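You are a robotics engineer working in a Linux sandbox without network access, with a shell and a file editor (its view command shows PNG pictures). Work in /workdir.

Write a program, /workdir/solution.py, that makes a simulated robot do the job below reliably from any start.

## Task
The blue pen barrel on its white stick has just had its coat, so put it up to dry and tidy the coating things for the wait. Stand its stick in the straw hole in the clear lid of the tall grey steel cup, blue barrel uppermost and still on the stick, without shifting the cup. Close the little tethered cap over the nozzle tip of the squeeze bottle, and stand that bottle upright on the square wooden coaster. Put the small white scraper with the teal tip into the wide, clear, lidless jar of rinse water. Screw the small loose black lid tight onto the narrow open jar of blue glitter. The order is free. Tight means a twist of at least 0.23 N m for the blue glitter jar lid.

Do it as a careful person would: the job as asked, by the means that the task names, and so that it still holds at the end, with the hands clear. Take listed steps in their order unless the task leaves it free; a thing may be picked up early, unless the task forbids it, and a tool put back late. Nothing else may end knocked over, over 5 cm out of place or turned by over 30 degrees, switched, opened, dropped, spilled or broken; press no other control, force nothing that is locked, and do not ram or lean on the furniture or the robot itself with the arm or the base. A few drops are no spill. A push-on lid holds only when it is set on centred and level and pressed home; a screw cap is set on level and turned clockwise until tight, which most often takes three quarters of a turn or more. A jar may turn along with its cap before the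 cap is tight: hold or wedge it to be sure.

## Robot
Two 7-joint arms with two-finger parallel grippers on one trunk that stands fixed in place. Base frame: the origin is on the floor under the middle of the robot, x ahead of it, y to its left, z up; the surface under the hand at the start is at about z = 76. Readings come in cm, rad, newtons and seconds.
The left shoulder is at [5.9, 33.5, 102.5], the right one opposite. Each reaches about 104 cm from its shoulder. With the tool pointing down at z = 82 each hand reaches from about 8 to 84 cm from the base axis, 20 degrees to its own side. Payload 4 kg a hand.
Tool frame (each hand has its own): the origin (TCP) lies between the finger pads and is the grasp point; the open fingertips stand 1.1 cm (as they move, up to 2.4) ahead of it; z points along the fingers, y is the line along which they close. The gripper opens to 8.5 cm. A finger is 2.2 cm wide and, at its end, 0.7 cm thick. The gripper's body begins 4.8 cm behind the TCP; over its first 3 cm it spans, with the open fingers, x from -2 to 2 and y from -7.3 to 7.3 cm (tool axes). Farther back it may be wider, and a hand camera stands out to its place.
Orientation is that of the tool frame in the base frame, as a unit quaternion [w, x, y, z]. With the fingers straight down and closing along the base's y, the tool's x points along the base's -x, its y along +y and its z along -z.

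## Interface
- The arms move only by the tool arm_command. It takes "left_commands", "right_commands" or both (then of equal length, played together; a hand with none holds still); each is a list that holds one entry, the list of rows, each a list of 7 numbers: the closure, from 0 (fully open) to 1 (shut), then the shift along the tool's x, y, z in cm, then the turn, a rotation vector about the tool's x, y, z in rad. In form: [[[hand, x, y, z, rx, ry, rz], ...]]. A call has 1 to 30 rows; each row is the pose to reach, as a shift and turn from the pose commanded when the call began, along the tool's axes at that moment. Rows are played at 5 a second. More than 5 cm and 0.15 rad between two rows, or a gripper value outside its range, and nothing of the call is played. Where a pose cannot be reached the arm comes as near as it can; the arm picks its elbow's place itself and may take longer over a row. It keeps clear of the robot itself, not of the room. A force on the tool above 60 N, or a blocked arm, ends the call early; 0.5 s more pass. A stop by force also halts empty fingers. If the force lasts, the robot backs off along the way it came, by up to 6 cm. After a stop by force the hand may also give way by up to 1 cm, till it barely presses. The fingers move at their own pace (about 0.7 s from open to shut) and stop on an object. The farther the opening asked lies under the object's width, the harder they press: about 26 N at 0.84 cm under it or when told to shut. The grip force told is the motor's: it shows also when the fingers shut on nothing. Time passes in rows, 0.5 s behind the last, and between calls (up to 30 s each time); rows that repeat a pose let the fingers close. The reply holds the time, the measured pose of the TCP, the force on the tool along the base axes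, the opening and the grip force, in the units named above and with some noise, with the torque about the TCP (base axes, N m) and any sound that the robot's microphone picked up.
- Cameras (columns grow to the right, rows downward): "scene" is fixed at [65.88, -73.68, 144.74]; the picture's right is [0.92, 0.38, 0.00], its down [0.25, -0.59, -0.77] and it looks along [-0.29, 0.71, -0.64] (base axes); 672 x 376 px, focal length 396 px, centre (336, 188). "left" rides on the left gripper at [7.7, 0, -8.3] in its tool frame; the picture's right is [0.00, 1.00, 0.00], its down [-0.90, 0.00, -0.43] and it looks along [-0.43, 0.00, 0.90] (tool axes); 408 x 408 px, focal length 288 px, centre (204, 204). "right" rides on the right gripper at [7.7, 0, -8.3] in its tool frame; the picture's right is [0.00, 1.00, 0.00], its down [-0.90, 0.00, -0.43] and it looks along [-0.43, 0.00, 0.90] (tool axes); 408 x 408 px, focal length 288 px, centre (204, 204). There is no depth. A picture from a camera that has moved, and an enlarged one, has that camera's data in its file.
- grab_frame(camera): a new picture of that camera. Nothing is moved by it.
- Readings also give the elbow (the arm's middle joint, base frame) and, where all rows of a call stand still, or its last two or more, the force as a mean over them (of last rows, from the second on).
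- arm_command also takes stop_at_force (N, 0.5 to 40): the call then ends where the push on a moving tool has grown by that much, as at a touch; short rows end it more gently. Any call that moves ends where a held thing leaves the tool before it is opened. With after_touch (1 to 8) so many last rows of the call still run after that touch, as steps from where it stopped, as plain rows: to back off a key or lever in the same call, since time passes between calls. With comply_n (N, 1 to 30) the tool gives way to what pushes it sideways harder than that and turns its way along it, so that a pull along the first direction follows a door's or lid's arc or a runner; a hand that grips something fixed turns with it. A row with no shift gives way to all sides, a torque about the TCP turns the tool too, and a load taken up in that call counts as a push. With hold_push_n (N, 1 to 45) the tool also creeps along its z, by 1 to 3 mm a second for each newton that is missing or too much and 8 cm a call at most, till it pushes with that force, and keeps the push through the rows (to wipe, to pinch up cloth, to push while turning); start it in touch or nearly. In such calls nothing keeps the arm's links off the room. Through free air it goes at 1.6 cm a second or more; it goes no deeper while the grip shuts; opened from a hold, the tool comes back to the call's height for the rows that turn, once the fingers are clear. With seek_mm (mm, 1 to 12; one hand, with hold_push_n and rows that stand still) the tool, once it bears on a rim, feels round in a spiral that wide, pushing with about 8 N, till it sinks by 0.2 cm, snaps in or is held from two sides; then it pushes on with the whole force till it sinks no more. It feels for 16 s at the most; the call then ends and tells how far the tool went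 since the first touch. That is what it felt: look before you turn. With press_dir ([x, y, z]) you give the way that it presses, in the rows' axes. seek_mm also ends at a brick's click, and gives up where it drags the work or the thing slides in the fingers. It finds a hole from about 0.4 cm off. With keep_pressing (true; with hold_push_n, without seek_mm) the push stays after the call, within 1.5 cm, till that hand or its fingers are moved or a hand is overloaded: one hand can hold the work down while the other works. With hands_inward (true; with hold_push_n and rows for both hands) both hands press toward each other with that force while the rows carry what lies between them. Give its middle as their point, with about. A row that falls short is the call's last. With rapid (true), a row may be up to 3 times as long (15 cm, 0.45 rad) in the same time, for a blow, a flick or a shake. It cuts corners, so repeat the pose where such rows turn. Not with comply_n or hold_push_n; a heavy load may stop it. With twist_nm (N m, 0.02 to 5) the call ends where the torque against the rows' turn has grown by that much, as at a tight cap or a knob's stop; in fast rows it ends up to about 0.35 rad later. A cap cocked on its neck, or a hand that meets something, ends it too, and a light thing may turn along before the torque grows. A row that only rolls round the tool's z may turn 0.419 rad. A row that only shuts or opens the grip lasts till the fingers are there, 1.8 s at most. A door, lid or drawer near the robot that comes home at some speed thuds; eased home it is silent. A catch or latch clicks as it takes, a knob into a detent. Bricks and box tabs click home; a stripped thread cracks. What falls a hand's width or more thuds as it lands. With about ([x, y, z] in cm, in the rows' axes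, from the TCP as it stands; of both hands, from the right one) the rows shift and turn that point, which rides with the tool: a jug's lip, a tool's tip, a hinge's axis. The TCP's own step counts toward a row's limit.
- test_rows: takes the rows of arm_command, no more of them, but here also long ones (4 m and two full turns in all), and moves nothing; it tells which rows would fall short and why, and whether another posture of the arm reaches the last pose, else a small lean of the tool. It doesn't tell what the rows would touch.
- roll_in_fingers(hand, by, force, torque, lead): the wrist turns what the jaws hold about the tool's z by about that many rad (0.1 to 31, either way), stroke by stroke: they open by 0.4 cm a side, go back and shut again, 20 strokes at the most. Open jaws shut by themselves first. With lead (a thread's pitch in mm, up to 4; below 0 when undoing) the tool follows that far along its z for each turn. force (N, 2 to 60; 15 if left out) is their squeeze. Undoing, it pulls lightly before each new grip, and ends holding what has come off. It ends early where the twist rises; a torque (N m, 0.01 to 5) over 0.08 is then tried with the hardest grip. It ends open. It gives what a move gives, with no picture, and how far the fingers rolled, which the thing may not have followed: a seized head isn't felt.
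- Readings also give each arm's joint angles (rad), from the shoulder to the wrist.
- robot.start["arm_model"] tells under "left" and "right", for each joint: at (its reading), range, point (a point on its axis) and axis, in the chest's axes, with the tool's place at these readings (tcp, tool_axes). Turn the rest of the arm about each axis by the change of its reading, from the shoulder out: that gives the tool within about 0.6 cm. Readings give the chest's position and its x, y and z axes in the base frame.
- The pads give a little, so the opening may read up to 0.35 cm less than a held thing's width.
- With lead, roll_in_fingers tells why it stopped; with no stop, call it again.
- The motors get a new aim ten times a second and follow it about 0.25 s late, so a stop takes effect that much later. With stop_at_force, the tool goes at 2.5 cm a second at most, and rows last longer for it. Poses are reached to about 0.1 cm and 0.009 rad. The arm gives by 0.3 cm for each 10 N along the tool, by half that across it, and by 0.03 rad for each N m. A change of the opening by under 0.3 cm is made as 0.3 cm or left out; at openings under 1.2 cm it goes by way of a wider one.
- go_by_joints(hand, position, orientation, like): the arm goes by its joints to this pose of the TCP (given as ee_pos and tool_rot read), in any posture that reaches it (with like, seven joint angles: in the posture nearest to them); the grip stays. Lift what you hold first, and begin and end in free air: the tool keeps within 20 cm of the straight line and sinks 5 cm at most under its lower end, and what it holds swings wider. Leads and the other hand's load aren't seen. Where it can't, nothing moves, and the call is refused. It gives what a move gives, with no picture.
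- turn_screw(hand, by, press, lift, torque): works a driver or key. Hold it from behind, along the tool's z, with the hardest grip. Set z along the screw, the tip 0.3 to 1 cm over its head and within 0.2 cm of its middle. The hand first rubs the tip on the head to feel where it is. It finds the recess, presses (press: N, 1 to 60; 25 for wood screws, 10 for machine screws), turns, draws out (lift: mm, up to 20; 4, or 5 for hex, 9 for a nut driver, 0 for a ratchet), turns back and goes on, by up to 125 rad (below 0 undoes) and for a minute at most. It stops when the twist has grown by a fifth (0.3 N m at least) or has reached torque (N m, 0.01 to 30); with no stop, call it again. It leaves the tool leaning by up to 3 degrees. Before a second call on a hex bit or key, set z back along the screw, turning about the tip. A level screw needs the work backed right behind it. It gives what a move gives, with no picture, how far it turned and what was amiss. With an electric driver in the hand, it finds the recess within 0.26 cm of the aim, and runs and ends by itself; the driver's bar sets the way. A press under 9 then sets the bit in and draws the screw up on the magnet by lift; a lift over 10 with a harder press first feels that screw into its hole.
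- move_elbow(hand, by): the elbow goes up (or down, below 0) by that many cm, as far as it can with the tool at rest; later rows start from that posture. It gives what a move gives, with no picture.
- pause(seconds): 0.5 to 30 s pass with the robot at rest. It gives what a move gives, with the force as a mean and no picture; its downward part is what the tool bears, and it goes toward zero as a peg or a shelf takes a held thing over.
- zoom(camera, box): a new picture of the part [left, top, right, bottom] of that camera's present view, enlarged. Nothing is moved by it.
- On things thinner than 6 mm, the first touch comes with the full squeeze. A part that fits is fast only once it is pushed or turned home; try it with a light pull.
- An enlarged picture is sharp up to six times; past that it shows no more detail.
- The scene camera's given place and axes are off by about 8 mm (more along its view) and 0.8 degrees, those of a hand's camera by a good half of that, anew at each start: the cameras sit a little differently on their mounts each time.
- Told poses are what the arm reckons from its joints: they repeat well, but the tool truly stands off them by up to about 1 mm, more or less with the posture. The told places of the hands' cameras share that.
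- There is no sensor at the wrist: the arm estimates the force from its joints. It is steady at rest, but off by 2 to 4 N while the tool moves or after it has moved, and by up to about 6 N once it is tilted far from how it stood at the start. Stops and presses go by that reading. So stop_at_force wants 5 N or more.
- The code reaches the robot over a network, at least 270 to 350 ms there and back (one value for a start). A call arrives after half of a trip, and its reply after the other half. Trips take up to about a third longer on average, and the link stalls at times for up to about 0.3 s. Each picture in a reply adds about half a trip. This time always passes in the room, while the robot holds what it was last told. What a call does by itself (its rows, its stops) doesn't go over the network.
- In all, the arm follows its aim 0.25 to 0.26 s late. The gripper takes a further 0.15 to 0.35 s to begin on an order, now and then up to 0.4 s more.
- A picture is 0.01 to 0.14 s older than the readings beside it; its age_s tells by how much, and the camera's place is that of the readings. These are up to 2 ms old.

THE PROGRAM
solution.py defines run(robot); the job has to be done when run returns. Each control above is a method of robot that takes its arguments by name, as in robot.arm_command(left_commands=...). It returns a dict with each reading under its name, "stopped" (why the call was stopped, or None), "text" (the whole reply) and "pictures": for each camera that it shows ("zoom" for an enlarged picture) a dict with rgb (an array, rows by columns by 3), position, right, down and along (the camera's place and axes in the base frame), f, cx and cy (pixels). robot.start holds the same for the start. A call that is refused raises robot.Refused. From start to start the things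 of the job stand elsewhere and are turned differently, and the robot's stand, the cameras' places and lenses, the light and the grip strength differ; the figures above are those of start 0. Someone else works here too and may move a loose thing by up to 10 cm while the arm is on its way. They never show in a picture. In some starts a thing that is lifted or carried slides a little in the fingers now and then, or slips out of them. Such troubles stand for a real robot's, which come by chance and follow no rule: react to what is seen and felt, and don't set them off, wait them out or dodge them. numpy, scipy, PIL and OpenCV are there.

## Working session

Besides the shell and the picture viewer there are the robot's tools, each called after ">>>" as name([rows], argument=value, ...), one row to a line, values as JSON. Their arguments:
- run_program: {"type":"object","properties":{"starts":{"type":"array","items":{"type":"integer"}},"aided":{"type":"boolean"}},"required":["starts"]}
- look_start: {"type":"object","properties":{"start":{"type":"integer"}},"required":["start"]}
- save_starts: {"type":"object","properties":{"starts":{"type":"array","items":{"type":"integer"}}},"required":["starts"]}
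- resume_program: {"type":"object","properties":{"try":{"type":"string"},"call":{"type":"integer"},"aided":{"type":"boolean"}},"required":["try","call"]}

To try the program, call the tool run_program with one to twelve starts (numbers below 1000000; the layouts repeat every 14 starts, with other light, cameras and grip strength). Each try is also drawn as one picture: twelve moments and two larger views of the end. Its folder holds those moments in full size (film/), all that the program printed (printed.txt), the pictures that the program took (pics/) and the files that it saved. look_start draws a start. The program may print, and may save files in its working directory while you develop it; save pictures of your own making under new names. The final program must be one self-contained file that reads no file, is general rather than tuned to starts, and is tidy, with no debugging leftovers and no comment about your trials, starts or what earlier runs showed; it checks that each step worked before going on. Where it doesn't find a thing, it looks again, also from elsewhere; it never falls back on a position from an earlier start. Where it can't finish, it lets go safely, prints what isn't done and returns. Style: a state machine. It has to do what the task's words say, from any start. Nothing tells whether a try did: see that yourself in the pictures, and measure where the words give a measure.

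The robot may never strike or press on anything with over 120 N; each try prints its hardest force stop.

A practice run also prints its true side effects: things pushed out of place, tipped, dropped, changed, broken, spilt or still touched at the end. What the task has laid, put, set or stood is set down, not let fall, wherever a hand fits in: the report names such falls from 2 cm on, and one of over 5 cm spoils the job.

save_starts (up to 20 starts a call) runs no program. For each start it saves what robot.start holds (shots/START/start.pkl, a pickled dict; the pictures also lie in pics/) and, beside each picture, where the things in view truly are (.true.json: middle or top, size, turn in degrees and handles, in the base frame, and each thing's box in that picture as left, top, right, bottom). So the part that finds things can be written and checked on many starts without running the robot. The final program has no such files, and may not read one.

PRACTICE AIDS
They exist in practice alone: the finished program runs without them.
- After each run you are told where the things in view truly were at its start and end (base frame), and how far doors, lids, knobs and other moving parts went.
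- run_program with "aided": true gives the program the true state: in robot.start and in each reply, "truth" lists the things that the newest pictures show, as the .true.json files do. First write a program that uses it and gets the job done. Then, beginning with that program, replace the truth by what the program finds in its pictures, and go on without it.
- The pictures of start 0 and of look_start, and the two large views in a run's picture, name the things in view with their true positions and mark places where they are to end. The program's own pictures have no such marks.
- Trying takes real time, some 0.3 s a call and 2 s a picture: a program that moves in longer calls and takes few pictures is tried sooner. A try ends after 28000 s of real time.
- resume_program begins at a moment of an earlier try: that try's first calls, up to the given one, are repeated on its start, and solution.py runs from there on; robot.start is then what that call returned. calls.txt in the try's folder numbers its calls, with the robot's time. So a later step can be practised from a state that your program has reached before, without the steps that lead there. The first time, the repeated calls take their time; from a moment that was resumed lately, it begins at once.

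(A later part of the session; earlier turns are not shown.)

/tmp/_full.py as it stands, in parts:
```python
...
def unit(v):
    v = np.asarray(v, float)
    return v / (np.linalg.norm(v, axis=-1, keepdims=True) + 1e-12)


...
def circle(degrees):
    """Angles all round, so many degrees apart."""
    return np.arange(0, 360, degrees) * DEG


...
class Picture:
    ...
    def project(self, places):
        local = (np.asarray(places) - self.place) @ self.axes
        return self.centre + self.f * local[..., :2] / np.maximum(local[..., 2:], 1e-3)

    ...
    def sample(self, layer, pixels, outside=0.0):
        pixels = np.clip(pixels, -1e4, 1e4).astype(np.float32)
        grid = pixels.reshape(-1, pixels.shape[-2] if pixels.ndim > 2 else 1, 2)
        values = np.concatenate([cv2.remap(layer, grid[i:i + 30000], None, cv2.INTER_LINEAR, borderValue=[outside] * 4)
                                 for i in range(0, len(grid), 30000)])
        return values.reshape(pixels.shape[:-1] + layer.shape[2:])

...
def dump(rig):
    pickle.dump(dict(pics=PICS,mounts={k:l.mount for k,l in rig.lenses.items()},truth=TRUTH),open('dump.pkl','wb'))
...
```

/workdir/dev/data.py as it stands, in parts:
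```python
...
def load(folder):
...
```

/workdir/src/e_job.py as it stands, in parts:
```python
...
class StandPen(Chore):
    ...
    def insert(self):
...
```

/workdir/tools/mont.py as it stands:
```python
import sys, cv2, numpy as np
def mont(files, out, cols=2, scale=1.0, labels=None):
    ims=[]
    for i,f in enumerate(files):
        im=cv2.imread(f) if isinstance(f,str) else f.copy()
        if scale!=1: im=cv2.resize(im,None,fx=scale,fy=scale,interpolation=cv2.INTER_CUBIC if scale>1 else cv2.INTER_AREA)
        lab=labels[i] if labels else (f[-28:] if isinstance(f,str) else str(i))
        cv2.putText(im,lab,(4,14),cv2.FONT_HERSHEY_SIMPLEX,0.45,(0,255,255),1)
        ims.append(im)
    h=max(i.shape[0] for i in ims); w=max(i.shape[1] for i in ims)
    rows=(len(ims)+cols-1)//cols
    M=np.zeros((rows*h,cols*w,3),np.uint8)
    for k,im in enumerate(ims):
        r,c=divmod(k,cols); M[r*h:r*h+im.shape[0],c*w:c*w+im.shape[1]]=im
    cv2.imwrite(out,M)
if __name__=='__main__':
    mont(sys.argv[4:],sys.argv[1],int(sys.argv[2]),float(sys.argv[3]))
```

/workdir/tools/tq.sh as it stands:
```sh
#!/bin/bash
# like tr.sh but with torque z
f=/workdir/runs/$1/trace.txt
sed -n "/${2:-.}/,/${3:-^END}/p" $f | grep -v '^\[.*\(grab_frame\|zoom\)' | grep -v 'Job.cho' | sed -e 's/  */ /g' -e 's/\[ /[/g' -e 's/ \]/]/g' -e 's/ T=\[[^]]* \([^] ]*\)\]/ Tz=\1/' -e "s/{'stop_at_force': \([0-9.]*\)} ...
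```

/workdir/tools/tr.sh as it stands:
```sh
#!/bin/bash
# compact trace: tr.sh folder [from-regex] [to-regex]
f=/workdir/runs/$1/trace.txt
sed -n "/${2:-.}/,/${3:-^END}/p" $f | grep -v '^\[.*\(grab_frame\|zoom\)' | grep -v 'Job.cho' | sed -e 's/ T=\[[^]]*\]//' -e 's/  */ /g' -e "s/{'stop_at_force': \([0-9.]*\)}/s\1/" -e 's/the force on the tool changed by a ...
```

>>> run_program(starts=[21,22,23,24,25,26,27,30], aided=true)

```text
start 21: the program ran to its end; ended at 578 s after 206 calls; force stops 0; side effects: none; picture: runs/012_start21/film.png
truly, at the start (base frame, cm): bottle tip cap middle [66.4, -2.8, 94.4], turned to 72.0 degrees (shut 0.0, open 100.0); squeeze bottle middle [64.0, -4.1, 84.2], turned -136.0 degrees; wooden coaster middle [59.8, 12.8, 76.5], turned 97.0 degrees; silicone scraper middle [26.9, 7.0, 76.5], turned 72.0 degrees; rinse water jar middle [25.1, 25.8, 80.5], turned -61.0 degrees; blue glitter jar middle [34.7, 8.9, 79.7], turned -140.0 degrees; pen stick middle [55.0, -28.2, 76.7], turned 127.0 degrees; drying cup straw hole top [43.0, -10.0, 83.9], turned -90.0 degrees; clear cup lid middle [43.0, -9.6, 93.2], turned -90.0 degrees; crumpled paper scrap middle [39.9, -11.0, 89.0], turned -7.0 degrees; crumpled paper scrap middle [40.2, -8.9, 89.0], turned -51.0 degrees; crumpled paper scrap middle [41.8, -7.4, 89.1], turned 116.0 degrees; crumpled paper scrap middle [41.8, -13.0, 88.6], turned -119.0 degrees; crumpled paper scrap middle [44.3, -12.9, 88.7], turned -26.0 degrees; crumpled paper scrap middle [44.3, -7.1, 88.7], turned -142.0 degrees; crumpled paper scrap middle [43.1, -13.2, 87.3], turned 100.0 degrees
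truly, at the end (base frame, cm): bottle tip cap middle [60.2, 12.7, 96.2], turned to -0.0 degrees (shut 0.0, open 100.0); squeeze bottle middle [60.0, 12.4, 85.0], turned -116.0 degrees; wooden coaster middle [59.8, 12.8, 76.5], turned 97.0 degrees; silicone scraper middle [25.3, 26.0, 81.3], turned -59.0 degrees; rinse water jar middle [25.1, 25.8, 80.5], turned -61.0 degrees; blue glitter jar middle [34.6, 9.0, 79.7], turned -147.0 degrees; pen stick middle [43.1, -10.3, 93.3], turned 180.0 degrees; tumbler middle [57.0, -56.9, 85.8], turned -83.0 degrees; left turner arm middle [55.2, -42.1, 85.8], turned to 0.0 degrees (shut 0.0, open 360.0); top-coated pen barrel middle [43.4, -10.9, 106.3], turned 180.0 degrees; right turner arm middle [64.9, -55.9, 85.8], turned to -0.0 degrees (shut 0.0, open 360.0)
truly, parts that move: bottle tip cap turns from 0 (shut) to 100 (open) degrees: 72 at the start, 0 to 72 on the way, -0 at the end; left turner arm turns from 0 (shut) to 360 (open) degrees: 0 at the start, 0 to 0 on the way, 0 at the end; stand pole slides from 0 (shut) to 130 (open) mm: 0.1 at the start, 0.1 to 0.1 on the way, 0.1 at the end; stand twist clutch turns from 0 (shut) to 90 (open) degrees: 0 at the start, 0 to 0 on the way, 0 at the end; heat gun button slides from 0 (shut) to 2 (open) mm: -0 at the start, -0 to -0 on the way, -0 at the end; phone holder turns from 0 (shut) to 80 (open) degrees: 0 at the start, 0 to 0 on the way, 0 at the end; phone holder jaw slides from 0 (shut) to 28 (open) mm: -0 at the start, -0 to -0 on the way, -0 at the end; right turner arm turns from 0 (shut) to 360 (open) degrees: -0 at the start, -0 to -0 on the way, -0 at the end
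Done: put the scraper into the jar of rinse water
Done: screw the black lid tight onto the glitter jar
Done: close the tip cap of the squeeze bottle
Done: stand the squeeze bottle on the coaster
Done: stand the pen's stick in the straw hole of the cup
clock 577.6 calls 206 pics 49

start 22: the program ran to its end; ended at 572 s after 197 calls; force stops 0; side effects: none; picture: runs/012_start22/film.png
truly, at the start (base frame, cm): bottle tip cap middle [54.9, -9.8, 94.4], turned to 72.0 degrees (shut 0.0, open 100.0); squeeze bottle middle [57.6, -9.6, 84.2], turned 18.0 degrees; wooden coaster middle [60.8, 2.5, 76.5], turned 178.0 degrees; silicone scraper middle [25.2, 12.4, 76.5], turned -26.0 degrees; rinse water jar middle [33.5, 46.5, 80.5], turned -54.0 degrees; blue glitter jar middle [35.5, 0.4, 79.7], turned 104.0 degrees; pen stick middle [55.0, -28.2, 76.7], turned 127.0 degrees; drying cup straw hole top [43.0, -10.0, 83.9], turned -90.0 degrees; clear cup lid middle [43.0, -9.6, 93.2], turned -90.0 degrees; crumpled paper scrap middle [41.8, -12.9, 88.6], turned -119.0 degrees; crumpled paper scrap middle [44.3, -12.9, 88.7], turned -26.0 degrees; crumpled paper scrap middle [39.9, -11.0, 89.0], turned -7.0 degrees; crumpled paper scrap middle [40.2, -8.9, 89.0], turned -51.0 degrees; crumpled paper scrap middle [41.8, -7.4, 89.1], turned 116.0 degrees; crumpled paper scrap middle [45.2, -12.2, 87.2], turned 175.0 degrees; crumpled paper scrap middle [44.3, -7.1, 88.7], turned -142.0 degrees
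truly, at the end (base frame, cm): bottle tip cap middle [60.5, 2.6, 96.2], turned to -0.0 degrees (shut 0.0, open 100.0); squeeze bottle middle [60.8, 2.7, 85.0], turned 17.0 degrees; wooden coaster middle [60.8, 2.5, 76.5], turned 178.0 degrees; silicone scraper middle [33.6, 46.5, 81.3], turned -60.0 degrees; rinse water jar middle [33.5, 46.5, 80.5], turned -53.0 degrees; blue glitter jar middle [35.6, 0.5, 79.7], turned 99.0 degrees; pen stick middle [43.2, -10.2, 93.3], turned -149.0 degrees; tumbler middle [57.0, -56.9, 85.8], turned -83.0 degrees; left turner arm middle [55.2, -42.0, 85.8], turned to 0.0 degrees (shut 0.0, open 360.0); top-coated pen barrel middle [43.3, -10.5, 106.3], turned -149.0 degrees; right turner arm middle [64.9, -55.9, 85.8], turned to -0.0 degrees (shut 0.0, open 360.0)
truly, parts that move: bottle tip cap turns from 0 (shut) to 100 (open) degrees: 72 at the start, 0 to 72 on the way, -0 at the end; left turner arm turns from 0 (shut) to 360 (open) degrees: 0 at the start, 0 to 0 on the way, 0 at the end; right turner arm turns from 0 (shut) to 360 (open) degrees: -0 at the start, -0 to -0 on the way, -0 at the end; scale tare button slides from 0 (shut) to 2 (open) mm: -0 at the start, -0 to -0 on the way, -0 at the end; phone holder turns from 0 (shut) to 80 (open) degrees: 0 at the start, 0 to 0 on the way, 0 at the end; stand pole slides from 0 (shut) to 130 (open) mm: 0.1 at the start, 0.1 to 0.1 on the way, 0.1 at the end; phone holder jaw slides from 0 (shut) to 28 (open) mm: -0 at the start, -0 to -0 on the way, -0 at the end; stand twist clutch turns from 0 (shut) to 90 (open) degrees: 0 at the start, 0 to 0 on the way, 0 at the end
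Done: put the scraper into the jar of rinse water
Done: screw the black lid tight onto the glitter jar
Done: close the tip cap of the squeeze bottle
Done: stand the squeeze bottle on the coaster
Done: stand the pen's stick in the straw hole of the cup
clock 571.4 calls 197 pics 49

start 23: the program ran to its end; ended at 641 s after 227 calls; force stops 0; side effects: none; picture: runs/012_start23/film.png
truly, at the start (base frame, cm): bottle tip cap middle [61.5, -7.7, 94.4], turned to 72.0 degrees (shut 0.0, open 100.0); squeeze bottle middle [60.0, -10.0, 84.2], turned -109.0 degrees; wooden coaster middle [60.5, 9.4, 76.5], turned -145.0 degrees; silicone scraper middle [33.6, 16.9, 76.5], turned -153.0 degrees; rinse water jar middle [34.6, 44.7, 80.5], turned 60.0 degrees; blue glitter jar middle [32.9, -3.8, 79.7], turned 65.0 degrees; pen stick middle [55.0, -28.2, 76.7], turned 127.0 degrees; drying cup straw hole top [43.0, -10.0, 83.9], turned -90.0 degrees; clear cup lid middle [43.0, -9.6, 93.2], turned -90.0 degrees; crumpled paper scrap middle [44.3, -12.9, 88.7], turned -26.0 degrees; crumpled paper scrap middle [41.8, -13.0, 88.6], turned -119.0 degrees; crumpled paper scrap middle [39.9, -11.0, 89.0], turned -7.0 degrees; crumpled paper scrap middle [40.2, -8.9, 89.0], turned -51.0 degrees; crumpled paper scrap middle [41.8, -7.4, 89.1], turned 116.0 degrees; crumpled paper scrap middle [44.3, -7.1, 88.7], turned -142.0 degrees; crumpled paper scrap middle [40.5, -12.0, 87.6], turned -124.0 degrees
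truly, at the end (base frame, cm): bottle tip cap middle [60.4, 9.8, 96.2], turned to -0.0 degrees (shut 0.0, open 100.0); squeeze bottle middle [60.5, 9.4, 85.0], turned -69.0 degrees; wooden coaster middle [60.5, 9.4, 76.5], turned -145.0 degrees; silicone scraper middle [34.7, 44.9, 81.3], turned -34.0 degrees; rinse water jar middle [34.6, 44.7, 80.5], turned 60.0 degrees; blue glitter jar middle [32.8, -3.1, 79.7], turned 50.0 degrees; pen stick middle [43.2, -10.2, 93.3], turned -150.0 degrees; tumbler middle [57.0, -56.9, 85.8], turned -83.0 degrees; left turner arm middle [55.2, -42.1, 85.8], turned to 0.0 degrees (shut 0.0, open 360.0); top-coated pen barrel middle [43.5, -10.4, 106.3], turned -150.0 degrees; right turner arm middle [64.9, -55.9, 85.8], turned to -0.0 degrees (shut 0.0, open 360.0)
truly, parts that move: bottle tip cap turns from 0 (shut) to 100 (open) degrees: 72 at the start, 0 to 72 on the way, -0 at the end; left turner arm turns from 0 (shut) to 360 (open) degrees: 0 at the start, 0 to 0 on the way, 0 at the end; right turner arm turns from 0 (shut) to 360 (open) degrees: -0 at the start, -0 to -0 on the way, -0 at the end; stand pole slides from 0 (shut) to 130 (open) mm: 0.1 at the start, 0.1 to 0.1 on the way, 0.1 at the end; stand twist clutch turns from 0 (shut) to 90 (open) degrees: 0 at the start, 0 to 0 on the way, 0 at the end; heat gun button slides from 0 (shut) to 2 (open) mm: -0 at the start, -0 to -0 on the way, -0 at the end; phone holder turns from 0 (shut) to 80 (open) degrees: 0 at the start, 0 to 0 on the way, 0 at the end
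Done: put the scraper into the jar of rinse water
Done: screw the black lid tight onto the glitter jar
Done: close the tip cap of the squeeze bottle
Done: stand the squeeze bottle on the coaster
Done: stand the pen's stick in the straw hole of the cup
clock 640.5 calls 227 pics 56

start 24: the program ran to its end; ended at 543 s after 199 calls; force stops 0; side effects: none; picture: runs/012_start24/film.png
truly, at the start (base frame, cm): bottle tip cap middle [73.3, -2.9, 94.4], turned to 72.0 degrees (shut 0.0, open 100.0); squeeze bottle middle [71.8, -5.2, 84.2], turned -109.0 degrees; wooden coaster middle [65.2, 5.3, 76.5], turned 88.0 degrees; silicone scraper middle [37.6, 6.9, 76.5], turned -91.0 degrees; rinse water jar middle [29.4, 29.1, 80.5], turned -179.0 degrees; blue glitter jar middle [24.9, -5.7, 79.7], turned 41.0 degrees; pen stick middle [55.0, -33.2, 76.7], turned 127.0 degrees; drying cup straw hole top [43.0, -15.0, 83.9], turned -90.0 degrees; clear cup lid middle [43.0, -14.6, 93.2], turned -90.0 degrees; blue glitter jar lid middle [44.0, 15.0, 76.6], turned -90.0 degrees; crumpled paper scrap middle [40.2, -13.9, 89.0], turned -51.0 degrees; crumpled paper scrap middle [39.9, -16.0, 89.0], turned -7.0 degrees; crumpled paper scrap middle [41.8, -12.4, 89.1], turned 116.0 degrees; crumpled paper scrap middle [41.8, -18.0, 88.6], turned -119.0 degrees; crumpled paper scrap middle [44.3, -12.1, 88.7], turned -142.0 degrees; crumpled paper scrap middle [44.3, -17.9, 88.7], turned -26.0 degrees
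truly, at the end (base frame, cm): bottle tip cap middle [65.2, 5.7, 96.2], turned to -0.0 degrees (shut 0.0, open 100.0); squeeze bottle middle [65.0, 5.4, 85.0], turned -108.0 degrees; wooden coaster middle [65.2, 5.3, 76.5], turned 88.0 degrees; silicone scraper middle [29.5, 29.1, 81.3], turned -58.0 degrees; rinse water jar middle [29.4, 29.1, 80.5], turned -179.0 degrees; blue glitter jar middle [25.1, -5.7, 79.7], turned 41.0 degrees; pen stick middle [43.0, -15.0, 93.3], turned -161.0 degrees; left turner arm middle [55.2, -47.1, 85.8], turned to 0.0 degrees (shut 0.0, open 360.0); top-coated pen barrel middle [43.1, -15.1, 106.3], turned -161.0 degrees; tumbler middle [57.0, -61.9, 85.8], turned -83.0 degrees; crumpled paper scrap middle [41.8, -17.9, 88.5], turned -118.0 degrees; clear cup lid middle [43.0, -14.6, 93.2], turned -90.0 degrees; crumpled paper scrap middle [39.9, -16.1, 89.1], turned -5.0 degrees; crumpled paper scrap middle [44.3, -18.0, 88.5], turned -28.0 degrees; crumpled paper scrap middle [43.1, -18.2, 87.2], turned 112.0 degrees; crumpled paper scrap middle [45.3, -17.3, 87.1], turned 169.0 degrees
truly, parts that move: bottle tip cap turns from 0 (shut) to 100 (open) degrees: 72 at the start, 0 to 72 on the way, -0 at the end; left turner arm turns from 0 (shut) to 360 (open) degrees: 0 at the start, 0 to 0 on the way, 0 at the end; right turner arm turns from 0 (shut) to 360 (open) degrees: -0 at the start, -0 to -0 on the way, -0 at the end; stand twist clutch turns from 0 (shut) to 90 (open) degrees: 0 at the start, 0 to 0 on the way, 0 at the end; heat gun button slides from 0 (shut) to 2 (open) mm: -0 at the start, -0 to -0 on the way, -0 at the end; stand pole slides from 0 (shut) to 130 (open) mm: 0.1 at the start, 0.1 to 0.1 on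 the way, 0.1 at the end
Done: put the scraper into the jar of rinse water
Done: screw the black lid tight onto the glitter jar
Done: close the tip cap of the squeeze bottle
Done: stand the squeeze bottle on the coaster
Done: stand the pen's stick in the straw hole of the cup
clock 542.9 calls 199 pics 49

start 25: the program ran to its end; ended at 689 s after 247 calls; force stops 0; side effects: none; picture: runs/012_start25/film.png
truly, at the start (base frame, cm): bottle tip cap middle [69.2, 1.7, 94.4], turned to 72.0 degrees (shut 0.0, open 100.0); squeeze bottle middle [71.9, 2.0, 84.2], turned 20.0 degrees; wooden coaster middle [60.0, 7.8, 76.5], turned -100.0 degrees; silicone scraper middle [28.0, 12.5, 76.5], turned -75.0 degrees; rinse water jar middle [35.8, 54.0, 80.5], turned -178.0 degrees; blue glitter jar middle [32.6, -0.1, 79.7], turned 4.0 degrees; pen stick middle [55.0, -23.2, 76.7], turned 127.0 degrees; drying cup straw hole top [43.0, -5.0, 83.9], turned -90.0 degrees; clear cup lid middle [43.0, -4.6, 93.2], turned -90.0 degrees; crumpled paper scrap middle [44.3, -7.9, 88.7], turned -26.0 degrees; crumpled paper scrap middle [41.8, -8.0, 88.6], turned -119.0 degrees; crumpled paper scrap middle [39.9, -6.0, 89.0], turned -7.0 degrees; crumpled paper scrap middle [43.1, -8.2, 87.3], turned 100.0 degrees; crumpled paper scrap middle [40.2, -3.9, 89.0], turned -51.0 degrees; crumpled paper scrap middle [40.6, -7.0, 87.6], turned -124.0 degrees; crumpled paper scrap middle [45.2, -7.3, 87.2], turned 175.0 degrees
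truly, at the end (base frame, cm): bottle tip cap middle [59.7, 7.7, 96.2], turned to -0.0 degrees (shut 0.0, open 100.0); squeeze bottle middle [60.0, 7.6, 85.0], turned 0.0 degrees; wooden coaster middle [60.0, 7.8, 76.5], turned -100.0 degrees; silicone scraper middle [36.1, 54.2, 81.3], turned -85.0 degrees; rinse water jar middle [35.8, 54.0, 80.5], turned -178.0 degrees; blue glitter jar middle [32.4, 0.3, 79.7], turned 2.0 degrees; pen stick middle [43.0, -5.3, 93.3], turned -160.0 degrees; tumbler middle [57.0, -51.9, 85.8], turned -83.0 degrees; left turner arm middle [55.2, -37.1, 85.8], turned to 0.0 degrees (shut 0.0, open 360.0); right turner arm middle [64.9, -50.9, 85.8], turned to -0.0 degrees (shut 0.0, open 360.0)
truly, parts that move: bottle tip cap turns from 0 (shut) to 100 (open) degrees: 72 at the start, 0 to 72 on the way, -0 at the end; left turner arm turns from 0 (shut) to 360 (open) degrees: 0 at the start, 0 to 0 on the way, 0 at the end; right turner arm turns from 0 (shut) to 360 (open) degrees: -0 at the start, -0 to -0 on the way, -0 at the end; stand pole slides from 0 (shut) to 130 (open) mm: 0.1 at the start, 0.1 to 0.1 on the way, 0.1 at the end; scale tare button slides from 0 (shut) to 2 (open) mm: -0 at the start, -0 to -0 on the way, -0 at the end; phone holder turns from 0 (shut) to 80 (open) degrees: 0 at the start, 0 to 0 on the way, 0 at the end; phone holder jaw slides from 0 (shut) to 28 (open) mm: -0 at the start, -0 to -0 on the way, -0 at the end; stand twist clutch turns from 0 (shut) to 90 (open) degrees: 0 at the start, 0 to 0 on the way, 0 at the end
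Done: put the scraper into the jar of rinse water
Done: screw the black lid tight onto the glitter jar
Done: close the tip cap of the squeeze bottle
Done: stand the squeeze bottle on the coaster
Done: stand the pen's stick in the straw hole of the cup
clock 688.7 calls 247 pics 60

start 26: the program ran to its end; ended at 555 s after 207 calls; force stops 0; side effects: turner was pushed out of place; turner leads was pushed out of place; picture: runs/012_start26/film.png
truly, at the start (base frame, cm): bottle tip cap middle [73.4, 11.5, 94.4], turned to 72.0 degrees (shut 0.0, open 100.0); squeeze bottle middle [72.1, 13.9, 84.2], turned 132.0 degrees; wooden coaster middle [59.7, 4.3, 76.5], turned -159.0 degrees; silicone scraper middle [30.2, -2.8, 76.5], turned 168.0 degrees; rinse water jar middle [43.5, 6.2, 80.5], turned 159.0 degrees; blue glitter jar middle [33.2, 11.3, 79.7], turned 177.0 degrees; pen stick middle [55.0, -28.2, 76.7], turned 127.0 degrees; drying cup straw hole top [43.0, -10.0, 83.9], turned -90.0 degrees; clear cup lid middle [43.0, -9.6, 93.2], turned -90.0 degrees; crumpled paper scrap middle [44.3, -12.9, 88.7], turned -26.0 degrees; crumpled paper scrap middle [41.8, -13.0, 88.6], turned -119.0 degrees; crumpled paper scrap middle [39.9, -11.0, 89.0], turned -7.0 degrees; crumpled paper scrap middle [40.2, -8.9, 89.0], turned -51.0 degrees; crumpled paper scrap middle [41.8, -7.4, 89.1], turned 116.0 degrees; crumpled paper scrap middle [43.1, -13.2, 87.3], turned 100.0 degrees; crumpled paper scrap middle [40.5, -12.0, 87.6], turned -124.0 degrees
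truly, at the end (base frame, cm): bottle tip cap middle [59.7, 4.2, 96.2], turned to -0.0 degrees (shut 0.0, open 100.0); squeeze bottle middle [59.5, 4.5, 85.0], turned 129.0 degrees; wooden coaster middle [59.7, 4.3, 76.5], turned -159.0 degrees; silicone scraper middle [43.5, 6.0, 81.3], turned -152.0 degrees; rinse water jar middle [43.5, 6.2, 80.5], turned 159.0 degrees; blue glitter jar middle [33.2, 11.2, 79.7], turned 175.0 degrees; pen stick middle [43.2, -10.2, 93.3], turned 51.0 degrees; tumbler middle [56.9, -56.9, 85.8], turned -83.0 degrees; left turner arm middle [51.6, -34.9, 85.8], turned to 33.0 degrees (shut 0.0, open 360.0); top-coated pen barrel middle [44.0, -10.8, 106.3], turned 51.0 degrees; right turner arm middle [64.9, -56.0, 85.8], turned to 0.0 degrees (shut 0.0, open 360.0)
truly, parts that move: bottle tip cap turns from 0 (shut) to 100 (open) degrees: 72 at the start, 0 to 72 on the way, -0 at the end; left turner arm turns from 0 (shut) to 360 (open) degrees: 0 at the start, 0 to 33 on the way, 33 at the end; right turner arm turns from 0 (shut) to 360 (open) degrees: -0 at the start, -0 to -0 on the way, 0 at the end; stand pole slides from 0 (shut) to 130 (open) mm: 0.1 at the start, 0.1 to 0.1 on the way, 0.1 at the end; stand twist clutch turns from 0 (shut) to 90 (open) degrees: 0 at the start, 0 to 0 on the way, 0 at the end; phone holder turns from 0 (shut) to 80 (open) degrees: 0 at the start, 0 to 0 on the way, 0 at the end; phone holder jaw slides from 0 (shut) to 28 (open) mm: -0 at the start, -0 to -0 on the way, -0 at the end; heat gun button slides from 0 (shut) to 2 (open) mm: -0 at the start, -0 to -0 on the way, -0 at the end
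Done: put the scraper into the jar of rinse water
Done: screw the black lid tight onto the glitter jar
Done: close the tip cap of the squeeze bottle
Done: stand the squeeze bottle on the coaster
Done: stand the pen's stick in the straw hole of the cup
clock 554.4 calls 207 pics 52

start 27: the program ran to its end; ended at 630 s after 231 calls; force stops 0; side effects: none; picture: runs/012_start27/film.png
truly, at the start (base frame, cm): bottle tip cap middle [79.3, 4.2, 94.4], turned to 72.0 degrees (shut 0.0, open 100.0); squeeze bottle middle [76.9, 5.5, 84.2], turned 166.0 degrees; wooden coaster middle [68.7, -6.4, 76.5], turned 15.0 degrees; silicone scraper middle [50.9, 1.3, 76.5], turned 34.0 degrees; rinse water jar middle [37.4, 25.1, 80.5], turned 92.0 degrees; blue glitter jar middle [36.8, -16.6, 79.7], turned 9.0 degrees; pen stick middle [60.0, -33.2, 76.7], turned 127.0 degrees; drying cup straw hole top [48.0, -15.0, 83.9], turned -90.0 degrees; clear cup lid middle [48.0, -14.6, 93.2], turned -90.0 degrees; crumpled paper scrap middle [44.9, -16.0, 89.0], turned -7.0 degrees; crumpled paper scrap middle [45.2, -13.9, 89.0], turned -51.0 degrees; crumpled paper scrap middle [46.8, -12.4, 89.1], turned 116.0 degrees; crumpled paper scrap middle [46.8, -18.0, 88.6], turned -119.0 degrees; crumpled paper scrap middle [49.3, -17.9, 88.7], turned -26.0 degrees; crumpled paper scrap middle [49.3, -12.1, 88.7], turned -142.0 degrees; crumpled paper scrap middle [47.8, -11.8, 87.6], turned 100.0 degrees
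truly, at the end (base frame, cm): bottle tip cap middle [69.0, -6.7, 96.2], turned to -0.0 degrees (shut 0.0, open 100.0); squeeze bottle middle [68.7, -6.4, 85.0], turned 147.0 degrees; wooden coaster middle [68.7, -6.4, 76.5], turned 15.0 degrees; silicone scraper middle [37.9, 25.1, 81.3], turned -105.0 degrees; rinse water jar middle [37.4, 25.1, 80.5], turned 92.0 degrees; blue glitter jar middle [36.6, -16.1, 79.7], turned 2.0 degrees; pen stick middle [48.0, -14.9, 93.3], turned -161.0 degrees; top-coated pen barrel middle [48.0, -15.0, 106.3], turned -161.0 degrees; left turner arm middle [60.2, -47.1, 85.8], turned to 0.0 degrees (shut 0.0, open 360.0); tumbler middle [62.0, -61.9, 85.8], turned -83.0 degrees; crumpled paper scrap middle [46.8, -17.9, 88.6], turned -116.0 degrees; crumpled paper scrap middle [44.9, -16.1, 89.1], turned -11.0 degrees; clear cup lid middle [48.0, -14.6, 93.2], turned -90.0 degrees; crumpled paper scrap middle [49.3, -18.0, 88.6], turned -24.0 degrees; crumpled paper scrap middle [48.1, -18.2, 87.2], turned 105.0 degrees; blue glitter jar lid middle [36.6, -16.1, 83.1], turned -33.0 degrees
truly, parts that move: bottle tip cap turns from 0 (shut) to 100 (open) degrees: 72 at the start, -0 to 72 on the way, -0 at the end; left turner arm turns from 0 (shut) to 360 (open) degrees: 0 at the start, 0 to 0 on the way, 0 at the end; heat gun button slides from 0 (shut) to 2 (open) mm: -0 at the start, -0 to -0 on the way, -0 at the end; stand pole slides from 0 (shut) to 130 (open) mm: 0.1 at the start, 0.1 to 0.1 on the way, 0.1 at the end; stand twist clutch turns from 0 (shut) to 90 (open) degrees: 0 at the start, 0 to 0 on the way, 0 at the end; phone holder turns from 0 (shut) to 80 (open) degrees: 0 at the start, 0 to 0 on the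 way, 0 at the end; phone holder jaw slides from 0 (shut) to 28 (open) mm: -0 at the start, -0 to -0 on the way, -0 at the end
Done: put the scraper into the jar of rinse water
Done: screw the black lid tight onto the glitter jar
Done: close the tip cap of the squeeze bottle
Done: stand the squeeze bottle on the coaster
Done: stand the pen's stick in the straw hole of the cup
clock 629.5 calls 231 pics 56

start 30: the program ran to its end; ended at 579 s after 207 calls; force stops 0; side effects: none; picture: runs/012_start30/film.png
truly, at the start (base frame, cm): bottle tip cap middle [63.8, -0.1, 94.4], turned to 72.0 degrees (shut 0.0, open 100.0); squeeze bottle middle [65.3, -2.4, 84.2], turned -43.0 degrees; wooden coaster middle [69.4, 16.0, 76.5], turned 76.0 degrees; silicone scraper middle [34.5, -8.3, 76.5], turned 80.0 degrees; rinse water jar middle [29.3, 41.1, 80.5], turned 136.0 degrees; blue glitter jar middle [46.1, 10.9, 79.7], turned 143.0 degrees; pen stick middle [60.0, -23.2, 76.7], turned 127.0 degrees; drying cup straw hole top [48.0, -5.0, 83.9], turned -90.0 degrees; clear cup lid middle [48.0, -4.6, 93.2], turned -90.0 degrees; crumpled paper scrap middle [44.9, -6.0, 89.0], turned -7.0 degrees; crumpled paper scrap middle [46.8, -8.0, 88.6], turned -119.0 degrees; crumpled paper scrap middle [49.3, -7.9, 88.7], turned -26.0 degrees; crumpled paper scrap middle [45.2, -3.9, 89.0], turned -51.0 degrees; crumpled paper scrap middle [46.8, -2.4, 89.1], turned 116.0 degrees; crumpled paper scrap middle [49.3, -2.1, 88.7], turned -142.0 degrees; crumpled paper scrap middle [48.1, -8.2, 87.3], turned 100.0 degrees
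truly, at the end (base frame, cm): bottle tip cap middle [69.0, 16.1, 96.2], turned to -0.0 degrees (shut 0.0, open 100.0); squeeze bottle middle [69.4, 16.0, 85.0], turned -4.0 degrees; wooden coaster middle [69.4, 16.0, 76.5], turned 76.0 degrees; silicone scraper middle [29.4, 41.0, 81.2], turned -9.0 degrees; rinse water jar middle [29.3, 41.1, 80.5], turned 136.0 degrees; blue glitter jar middle [46.1, 10.8, 79.7], turned 133.0 degrees; pen stick middle [48.0, -5.3, 93.3], turned -171.0 degrees; tumbler middle [62.0, -51.9, 85.8], turned -83.0 degrees; left turner arm middle [60.2, -37.1, 85.8], turned to 0.0 degrees (shut 0.0, open 360.0)
truly, parts that move: bottle tip cap turns from 0 (shut) to 100 (open) degrees: 72 at the start, -0 to 72 on the way, -0 at the end; left turner arm turns from 0 (shut) to 360 (open) degrees: 0 at the start, 0 to 0 on the way, 0 at the end; heat gun button slides from 0 (shut) to 2 (open) mm: -0 at the start, -0 to -0 on the way, -0 at the end; stand pole slides from 0 (shut) to 130 (open) mm: 0.1 at the start, 0.1 to 0.1 on the way, 0.1 at the end; stand twist clutch turns from 0 (shut) to 90 (open) degrees: 0 at the start, 0 to 0 on the way, 0 at the end; right turner arm turns from 0 (shut) to 360 (open) degrees: -0 at the start, -0 to -0 on the way, -0 at the end
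Done: put the scraper into the jar of rinse water
Done: screw the black lid tight onto the glitter jar
Done: close the tip cap of the squeeze bottle
Done: stand the squeeze bottle on the coaster
Done: stand the pen's stick in the straw hole of the cup
clock 579.1 calls 207 pics 49
```

```bash
cd /workdir && tools/tq.sh 012_start26 StandPen.find StandPen.check | grep -v " fit " | cut -c1-120 | head -22; cat src/*.py > /tmp/clean1.py
```

```text
== StandPen.find
[169] go_ l p=[29.94 49.99 112.02] F=[1.8 -0.2 0.1] Tz=0.23 w=8.52 gf=0.2 dq=0.01 
[170] go_ r p=[43.18 -28.29 103.61] F=[2.1 -0.8 -1.] Tz=0.4 w=5.76 gf=0.1 dq=0.02 
[172] go_ r p=[48.1 -38.84 107.37] F=[0.4 -1.5 0.6] Tz=0.09 w=5.76 gf=0.0 dq=0.04 
== StandPen.pick
[174] r p=[48.1 -38.83 107.37] F=[0.5 -1.6 0.6] Tz=0.1 w=2.95 gf=0.2 
[175] go_ r p=[57.36 -25. 91.82] F=[-0.3 -0.8 0.4] Tz=0.15 w=2.95 gf=0.0 dq=0.02 
[177] r p=[56.95 -25.12 78.73] F=[0.1 0.5 2.3] Tz=0.21 w=2.95 gf=0.2 s12 
[179] r p=[56.97 -25.12 78.77] F=[0.1 0.5 2.3] Tz=0.2 w=1.08 gf=0.0 
[180] r p=[56.96 -25.11 78.77] F=[-0.1 1.1 2.3] Tz=0.17 w=0.67 gf=8.8 
[181] r p=[56.99 -25.07 91.83] F=[0.1 0.8 0.6] Tz=-0.09 w=0.67 gf=8.0 
 ~~ pen stick:[53.9, -26.4, 89.5] y113.0 t85
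== StandPen.carry
[182] go_ r p=[44.1 -18.42 112.2] F=[1.5 0.1 -0.5] Tz=-0.07 w=0.67 gf=8.7 dq=0.02 
 ~~ pen stick:[44.5, -20.5, 108.7] y43.0 t16
[183] go_ r p=[41.27 -8.55 111.16] F=[2.7 -1.1 0.7] Tz=0.11 w=0.67 gf=8.1 dq=0.00 
 ~~ pen stick:[43.2, -10.2, 107.9] y53.0 t5
== StandPen.aim
[184] go_ l p=[61.69 41.83 100.] F=[1. 0.2 0.3] Tz=0.14 w=8.52 gf=0.1 dq=0.02 
[185] go_ l p=[57.96 22.25 92.83] F=[0.6 0.5 -0.1] Tz=0.17 w=8.52 gf=0.0 dq=0.02 
[186] go_ l p=[40.83 12.27 106.46] F=[-1.6 -1.3 0.4] Tz=0.4 w=8.52 gf=0.0 dq=0.01 
[188] go_ l p=[40.88 12.27 106.43] F=[-1.5 -1.3 0.3] Tz=0.4 w=8.52 gf=0.2 dq=0.01 
```

View /workdir/runs/012_start26/film.png

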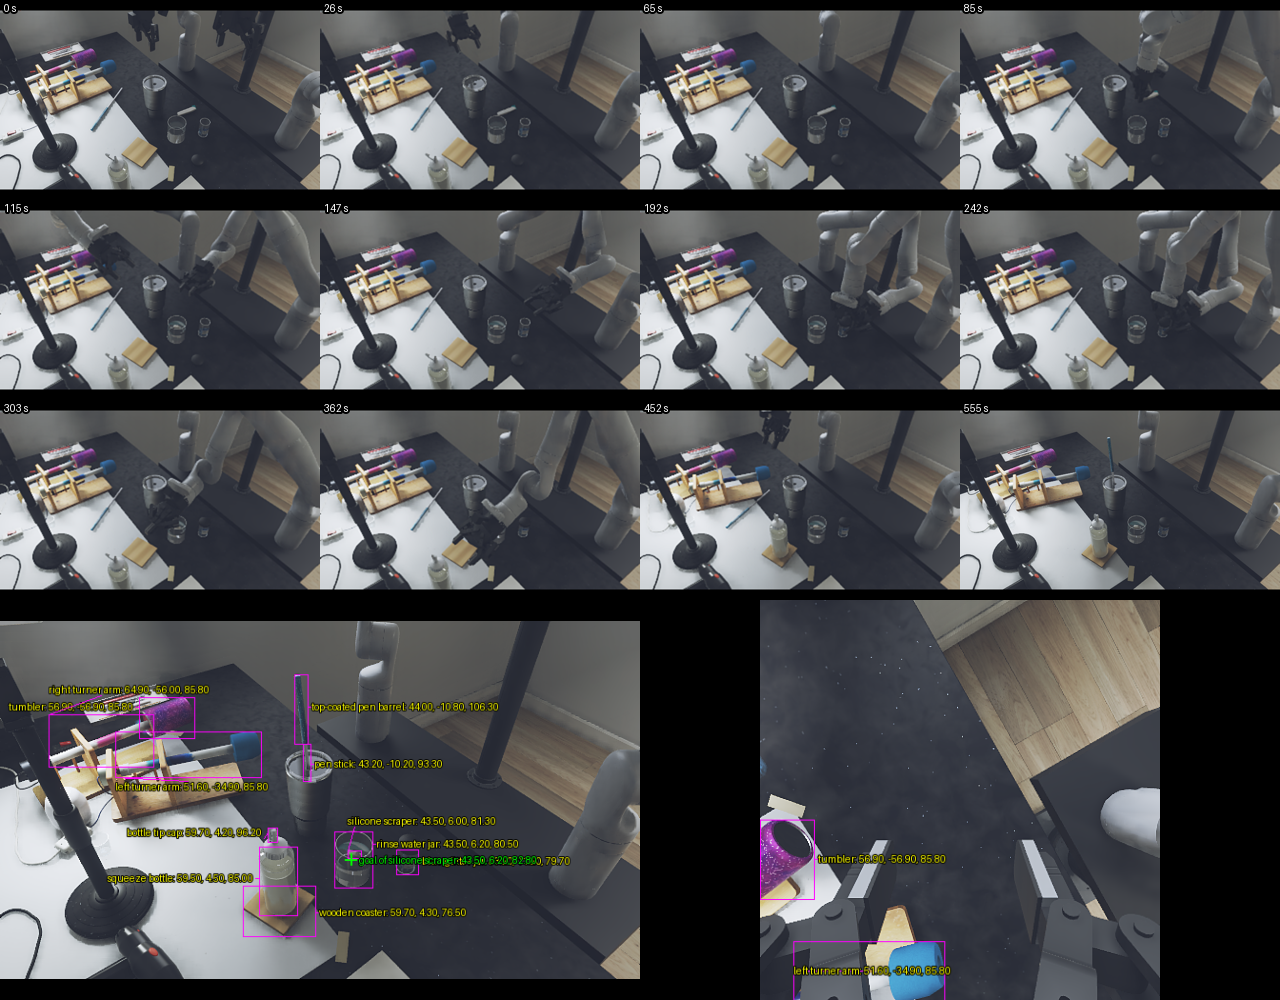

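```bash
cd /workdir && tools/tq.sh 012_start26 ShelveBottle.aim StandPen.find | grep -v " fit \|\] l p" | cut -c1-110 | head -22; python3 - <<'E'
import sys; sys.path.insert(0,'/workdir/dev')
from data import *
P,d=load('012_start26'); last=None
for i,p in enumerate(P):
    t=p.truth.get('left turner arm')
    if t and t['centre']!=last: print(i,p.tag,t['n'],t['centre'],t.get('size')); last=t['centre']
print([(k,v.get('centre',v.get('top')),v.get('size')) for k,v in d['truth'].items() if k.split()[-1] not in('scrap','jar','lid','cap','bottle','coaster','scraper','stick','hole','barrel')])
E
```

```text
== ShelveBottle.aim
[148] go_ r p=[49.68 -73.11 111.8] F=[0.8 -1.4 1.4] Tz=0.52 w=5.76 gf=0.1 dq=0.03 
[149] go_ r p=[44.75 -26.98 88.74] F=[-3.4 -10.5 34.4] Tz=0.3 w=5.81 gf=1.5 dq=0.06 
 ~~ pen stick:[54.8, -27.9, 76.7] y124.0 t90
== ShelveBottle.set_down
 ~~ e tip cap:[59.6, 4.1, 97.7] now=-0.0
 ~~ ze bottle:[59.5, 4.5, 86.5] y129.0 t0
 ~~ e tip cap:[59.7, 4.2, 96.2] now=-0.0
 ~~ ze bottle:[59.5, 4.5, 85.0] y129.0 t0
 ~~ pen stick:[54.0, -26.6, 76.7] y113.0 t90
== ShelveBottle.check
[156] go_ r p=[48.01 -12.4 102.89] F=[1.3 -0.5 1.5] Tz=0.29 w=5.76 gf=0.0 dq=0.07 
== CapBottle.find
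[158] go_ r p=[30.04 -50.06 112.03] F=[0.6 -0.6 1.5] Tz=0.16 w=5.76 gf=0.0 dq=0.03 
[159] go_ l p=[42.07 7.18 106.46] F=[0.2 1.2 0.6] Tz=-0.01 w=8.52 gf=0.0 dq=0.10 
== CapBottle.check
[161] go_ l p=[53.01 17.58 98.37] F=[-0.8 0.1 0.] Tz=0.28 w=8.52 gf=0.1 dq=0.05 
[163] go_ l p=[41.07 12.93 93.4] F=[-0.3 -0.2 -1.1] Tz=0.37 w=8.52 gf=0.1 dq=0.04 
[164] go_ l p=[50.88 9.22 106.16] F=[0.1 1.3 -2.] Tz=0.01 w=8.52 gf=0.0 dq=0.09 
[166] go_ l p=[56.22 -12.93 109.86] F=[-0.2 0.5 -0.3] Tz=0.11 w=8.52 gf=0.1 dq=0.01 
[167] go_ l p=[45.9 -0.91 98.41] F=[1.1 -0.6 -0.2] Tz=0.27 w=8.52 gf=0.0 dq=0.01 
== StandPen.find
3 Job.survey 1 [55.2, -42.1, 85.8] None
36 ShelveBottle.aim 150 [50.7, -35.0, 86.3] None
38 ShelveBottle.check 156 [51.6, -34.9, 85.8] None
[('tumbler', [56.9, -56.9, 85.8], [7.3, 7.4, 12.0]), ('left turner arm', [51.6, -34.9, 85.8], None), ('right turner arm', [64.9, -56.0, 85.8], None), ('steel drying cup', [43.0, -10.0, 84.6], [9.6, 9.4, 17.2]), ('paper wad', [43.0, -10.0, 80.3], [6.7, 6.4, 7.0]), ('stand pole', [86.1, -14.7, 101.3], None), ('stand twist clutch', [86.1, -14.7, 97.1], None), ('phone holder', [85.9, -13.6, 120.7], None), ('phone holder jaw', [85.9, -13.1, 124.3], None), ('heat gun button', [83.2, 3.8, 81.4], None), ('phone stand', [86.4, -14.7, 84.8], [16.2, 16.2, 17.2]), ('medicine cup', [72.0, 23.5, 78.0], [3.9, 3.7, 3.9]), ('mixing cup', [82.0, 27.0, 78.7], [5.6, 5.6, 5.5]), ('paint brush', [72.5, 41.3, 76.5], [1.8, 1.0, 19.0]), ('used medicine cup', [88.5, 22.5, 78.0], [3.9, 3.7, 3.9]), ('heat gun', [89.5, 6.9, 78.9], [21.6, 16.9, 5.6]), ('left cup turner', [63.3, -37.8, 82.5], [12.0, 31.2, 12.7])]
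```

```bash
cd /workdir && python3 - <<'E'
import pickle,glob,numpy as np
S={}
for f in sorted(glob.glob('runs/01[012]_*/dump.pkl')):
    if 'start26' in f: continue
    t=pickle.load(open(f,'rb'))['truth']; sh=np.array(t['clear cup lid']['centre'])-(43,-9.6,93.2)
    for k,v in t.items():
        if 'centre' in v: S.setdefault(k,[]).append((np.array(v['centre'])-sh,v.get('size'),v.get('yaw')))
for k,v in S.items():
    c=np.array([a[0] for a in v])
    if c.std(0).max()<.5: print(k,c.mean(0).round(1).tolist(),v[0][1],v[0][2],end='; ')
import sys; sys.path.insert(0,'/workdir/dev')
from data import *
P,d=load('012_start22')
xs=np.arange(15,105,.2); ys=np.arange(-75,70,.2)
G=np.stack([*np.meshgrid(xs[::-1],ys[::-1],indexing='ij'),np.full((len(xs),len(ys)),76.)],-1)
acc=np.zeros(G.shape); best=np.zeros(G.shape[:2])
for p in P[1:]:
    if p.camera=='scene': continue
    px=p.project(G); w=p.sample(p.free,px)*(-unit(G-p.place)[...,2])*((G-p.place)@p.axes[:,2]>5)
    im=p.sample(p.rgb.astype(np.float32),px); m=w>best; acc[m]=im[m]; best[m]=w[m]
im=acc[:,:,::-1].astype(np.uint8).copy()
for x in range(20,105,10): r=int((105-x)/.2); cv2.putText(im,str(x),(0,r),0,.4,(0,255,255)); [cv2.circle(im,(int((70-y)/.2),r),1,(0,0,255),-1) for y in range(-70,70,10)]
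for y in range(-70,70,10): cv2.putText(im,str(y),(int((70-y)/.2)-8,445),0,.4,(0,255,255))
cv2.imwrite('view/ortho.png',cv2.resize(im,None,fx=1.5,fy=1.5))
E
```

```text
pen stick [43.0, -10.2, 93.3] [0.7, 0.7, 19.0] -150.0; clear cup lid [43.0, -9.6, 93.2] [10.5, 9.6, 1.8] -90.0; tile coaster [54.5, 28.5, 76.4] [10.0, 10.0, 0.8] -86.0; left turner arm [55.2, -42.1, 85.8] None None; steel drying cup [43.0, -10.0, 84.6] [9.6, 9.4, 17.2] -90.0; tumbler [57.0, -56.9, 85.8] [7.3, 7.4, 12.0] -83.0; top-coated pen barrel [43.1, -10.5, 106.3] [1.1, 1.1, 14.0] -150.0; stand pole [86.1, -14.7, 101.3] None None; stand twist clutch [86.1, -14.7, 97.1] None None; phone holder [85.9, -13.6, 120.7] None None; left cup turner [67.3, -41.5, 82.5] [12.0, 31.2, 12.7] -88.0; paint brush [72.5, 41.3, 76.5] [1.8, 1.0, 19.0] -87.0; heat gun button [83.2, 3.8, 81.4] None None; heat gun [89.5, 6.9, 78.9] [21.6, 16.9, 5.6] -78.0; phone holder jaw [85.9, -13.1, 124.3] None None; mixing cup [82.0, 27.0, 78.7] [5.6, 5.6, 5.5] -90.0; used medicine cup [84.0, -28.8, 78.1] [3.9, 3.7, 3.9] -90.0; phone stand [86.4, -14.7, 84.8] [16.2, 16.2, 17.2] -90.0; stemless wine tumbler [87.2, -42.6, 80.2] [8.4, 8.4, 8.1] -90.0; right turner arm [64.9, -55.9, 85.8] None None; paper wad [43.0, -10.0, 80.3] [6.7, 6.4, 7.0] -90.0; blue motor lead [86.3, -34.5, 79.7] None None; sponge [56.0, 66.5, 77.6] None None; gold glitter jar lid [94.5, 26.5, 83.1] [4.7, 4.7, 1.2] -90.0; flat brush [72.5, 48.7, 76.5] [1.4, 1.0, 19.0] -88.0; scale tare button [69.4, 57.0, 77.9] None None; wide brush [73.0, 45.7, 76.5] [2.5, 1.0, 19.0] -91.0; gold glitter jar [94.5, 26.5, 79.7] [4.0, 4.0, 7.5] -90.0; heat gun cord [105.9, -6.7, 76.9] None None; 
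```

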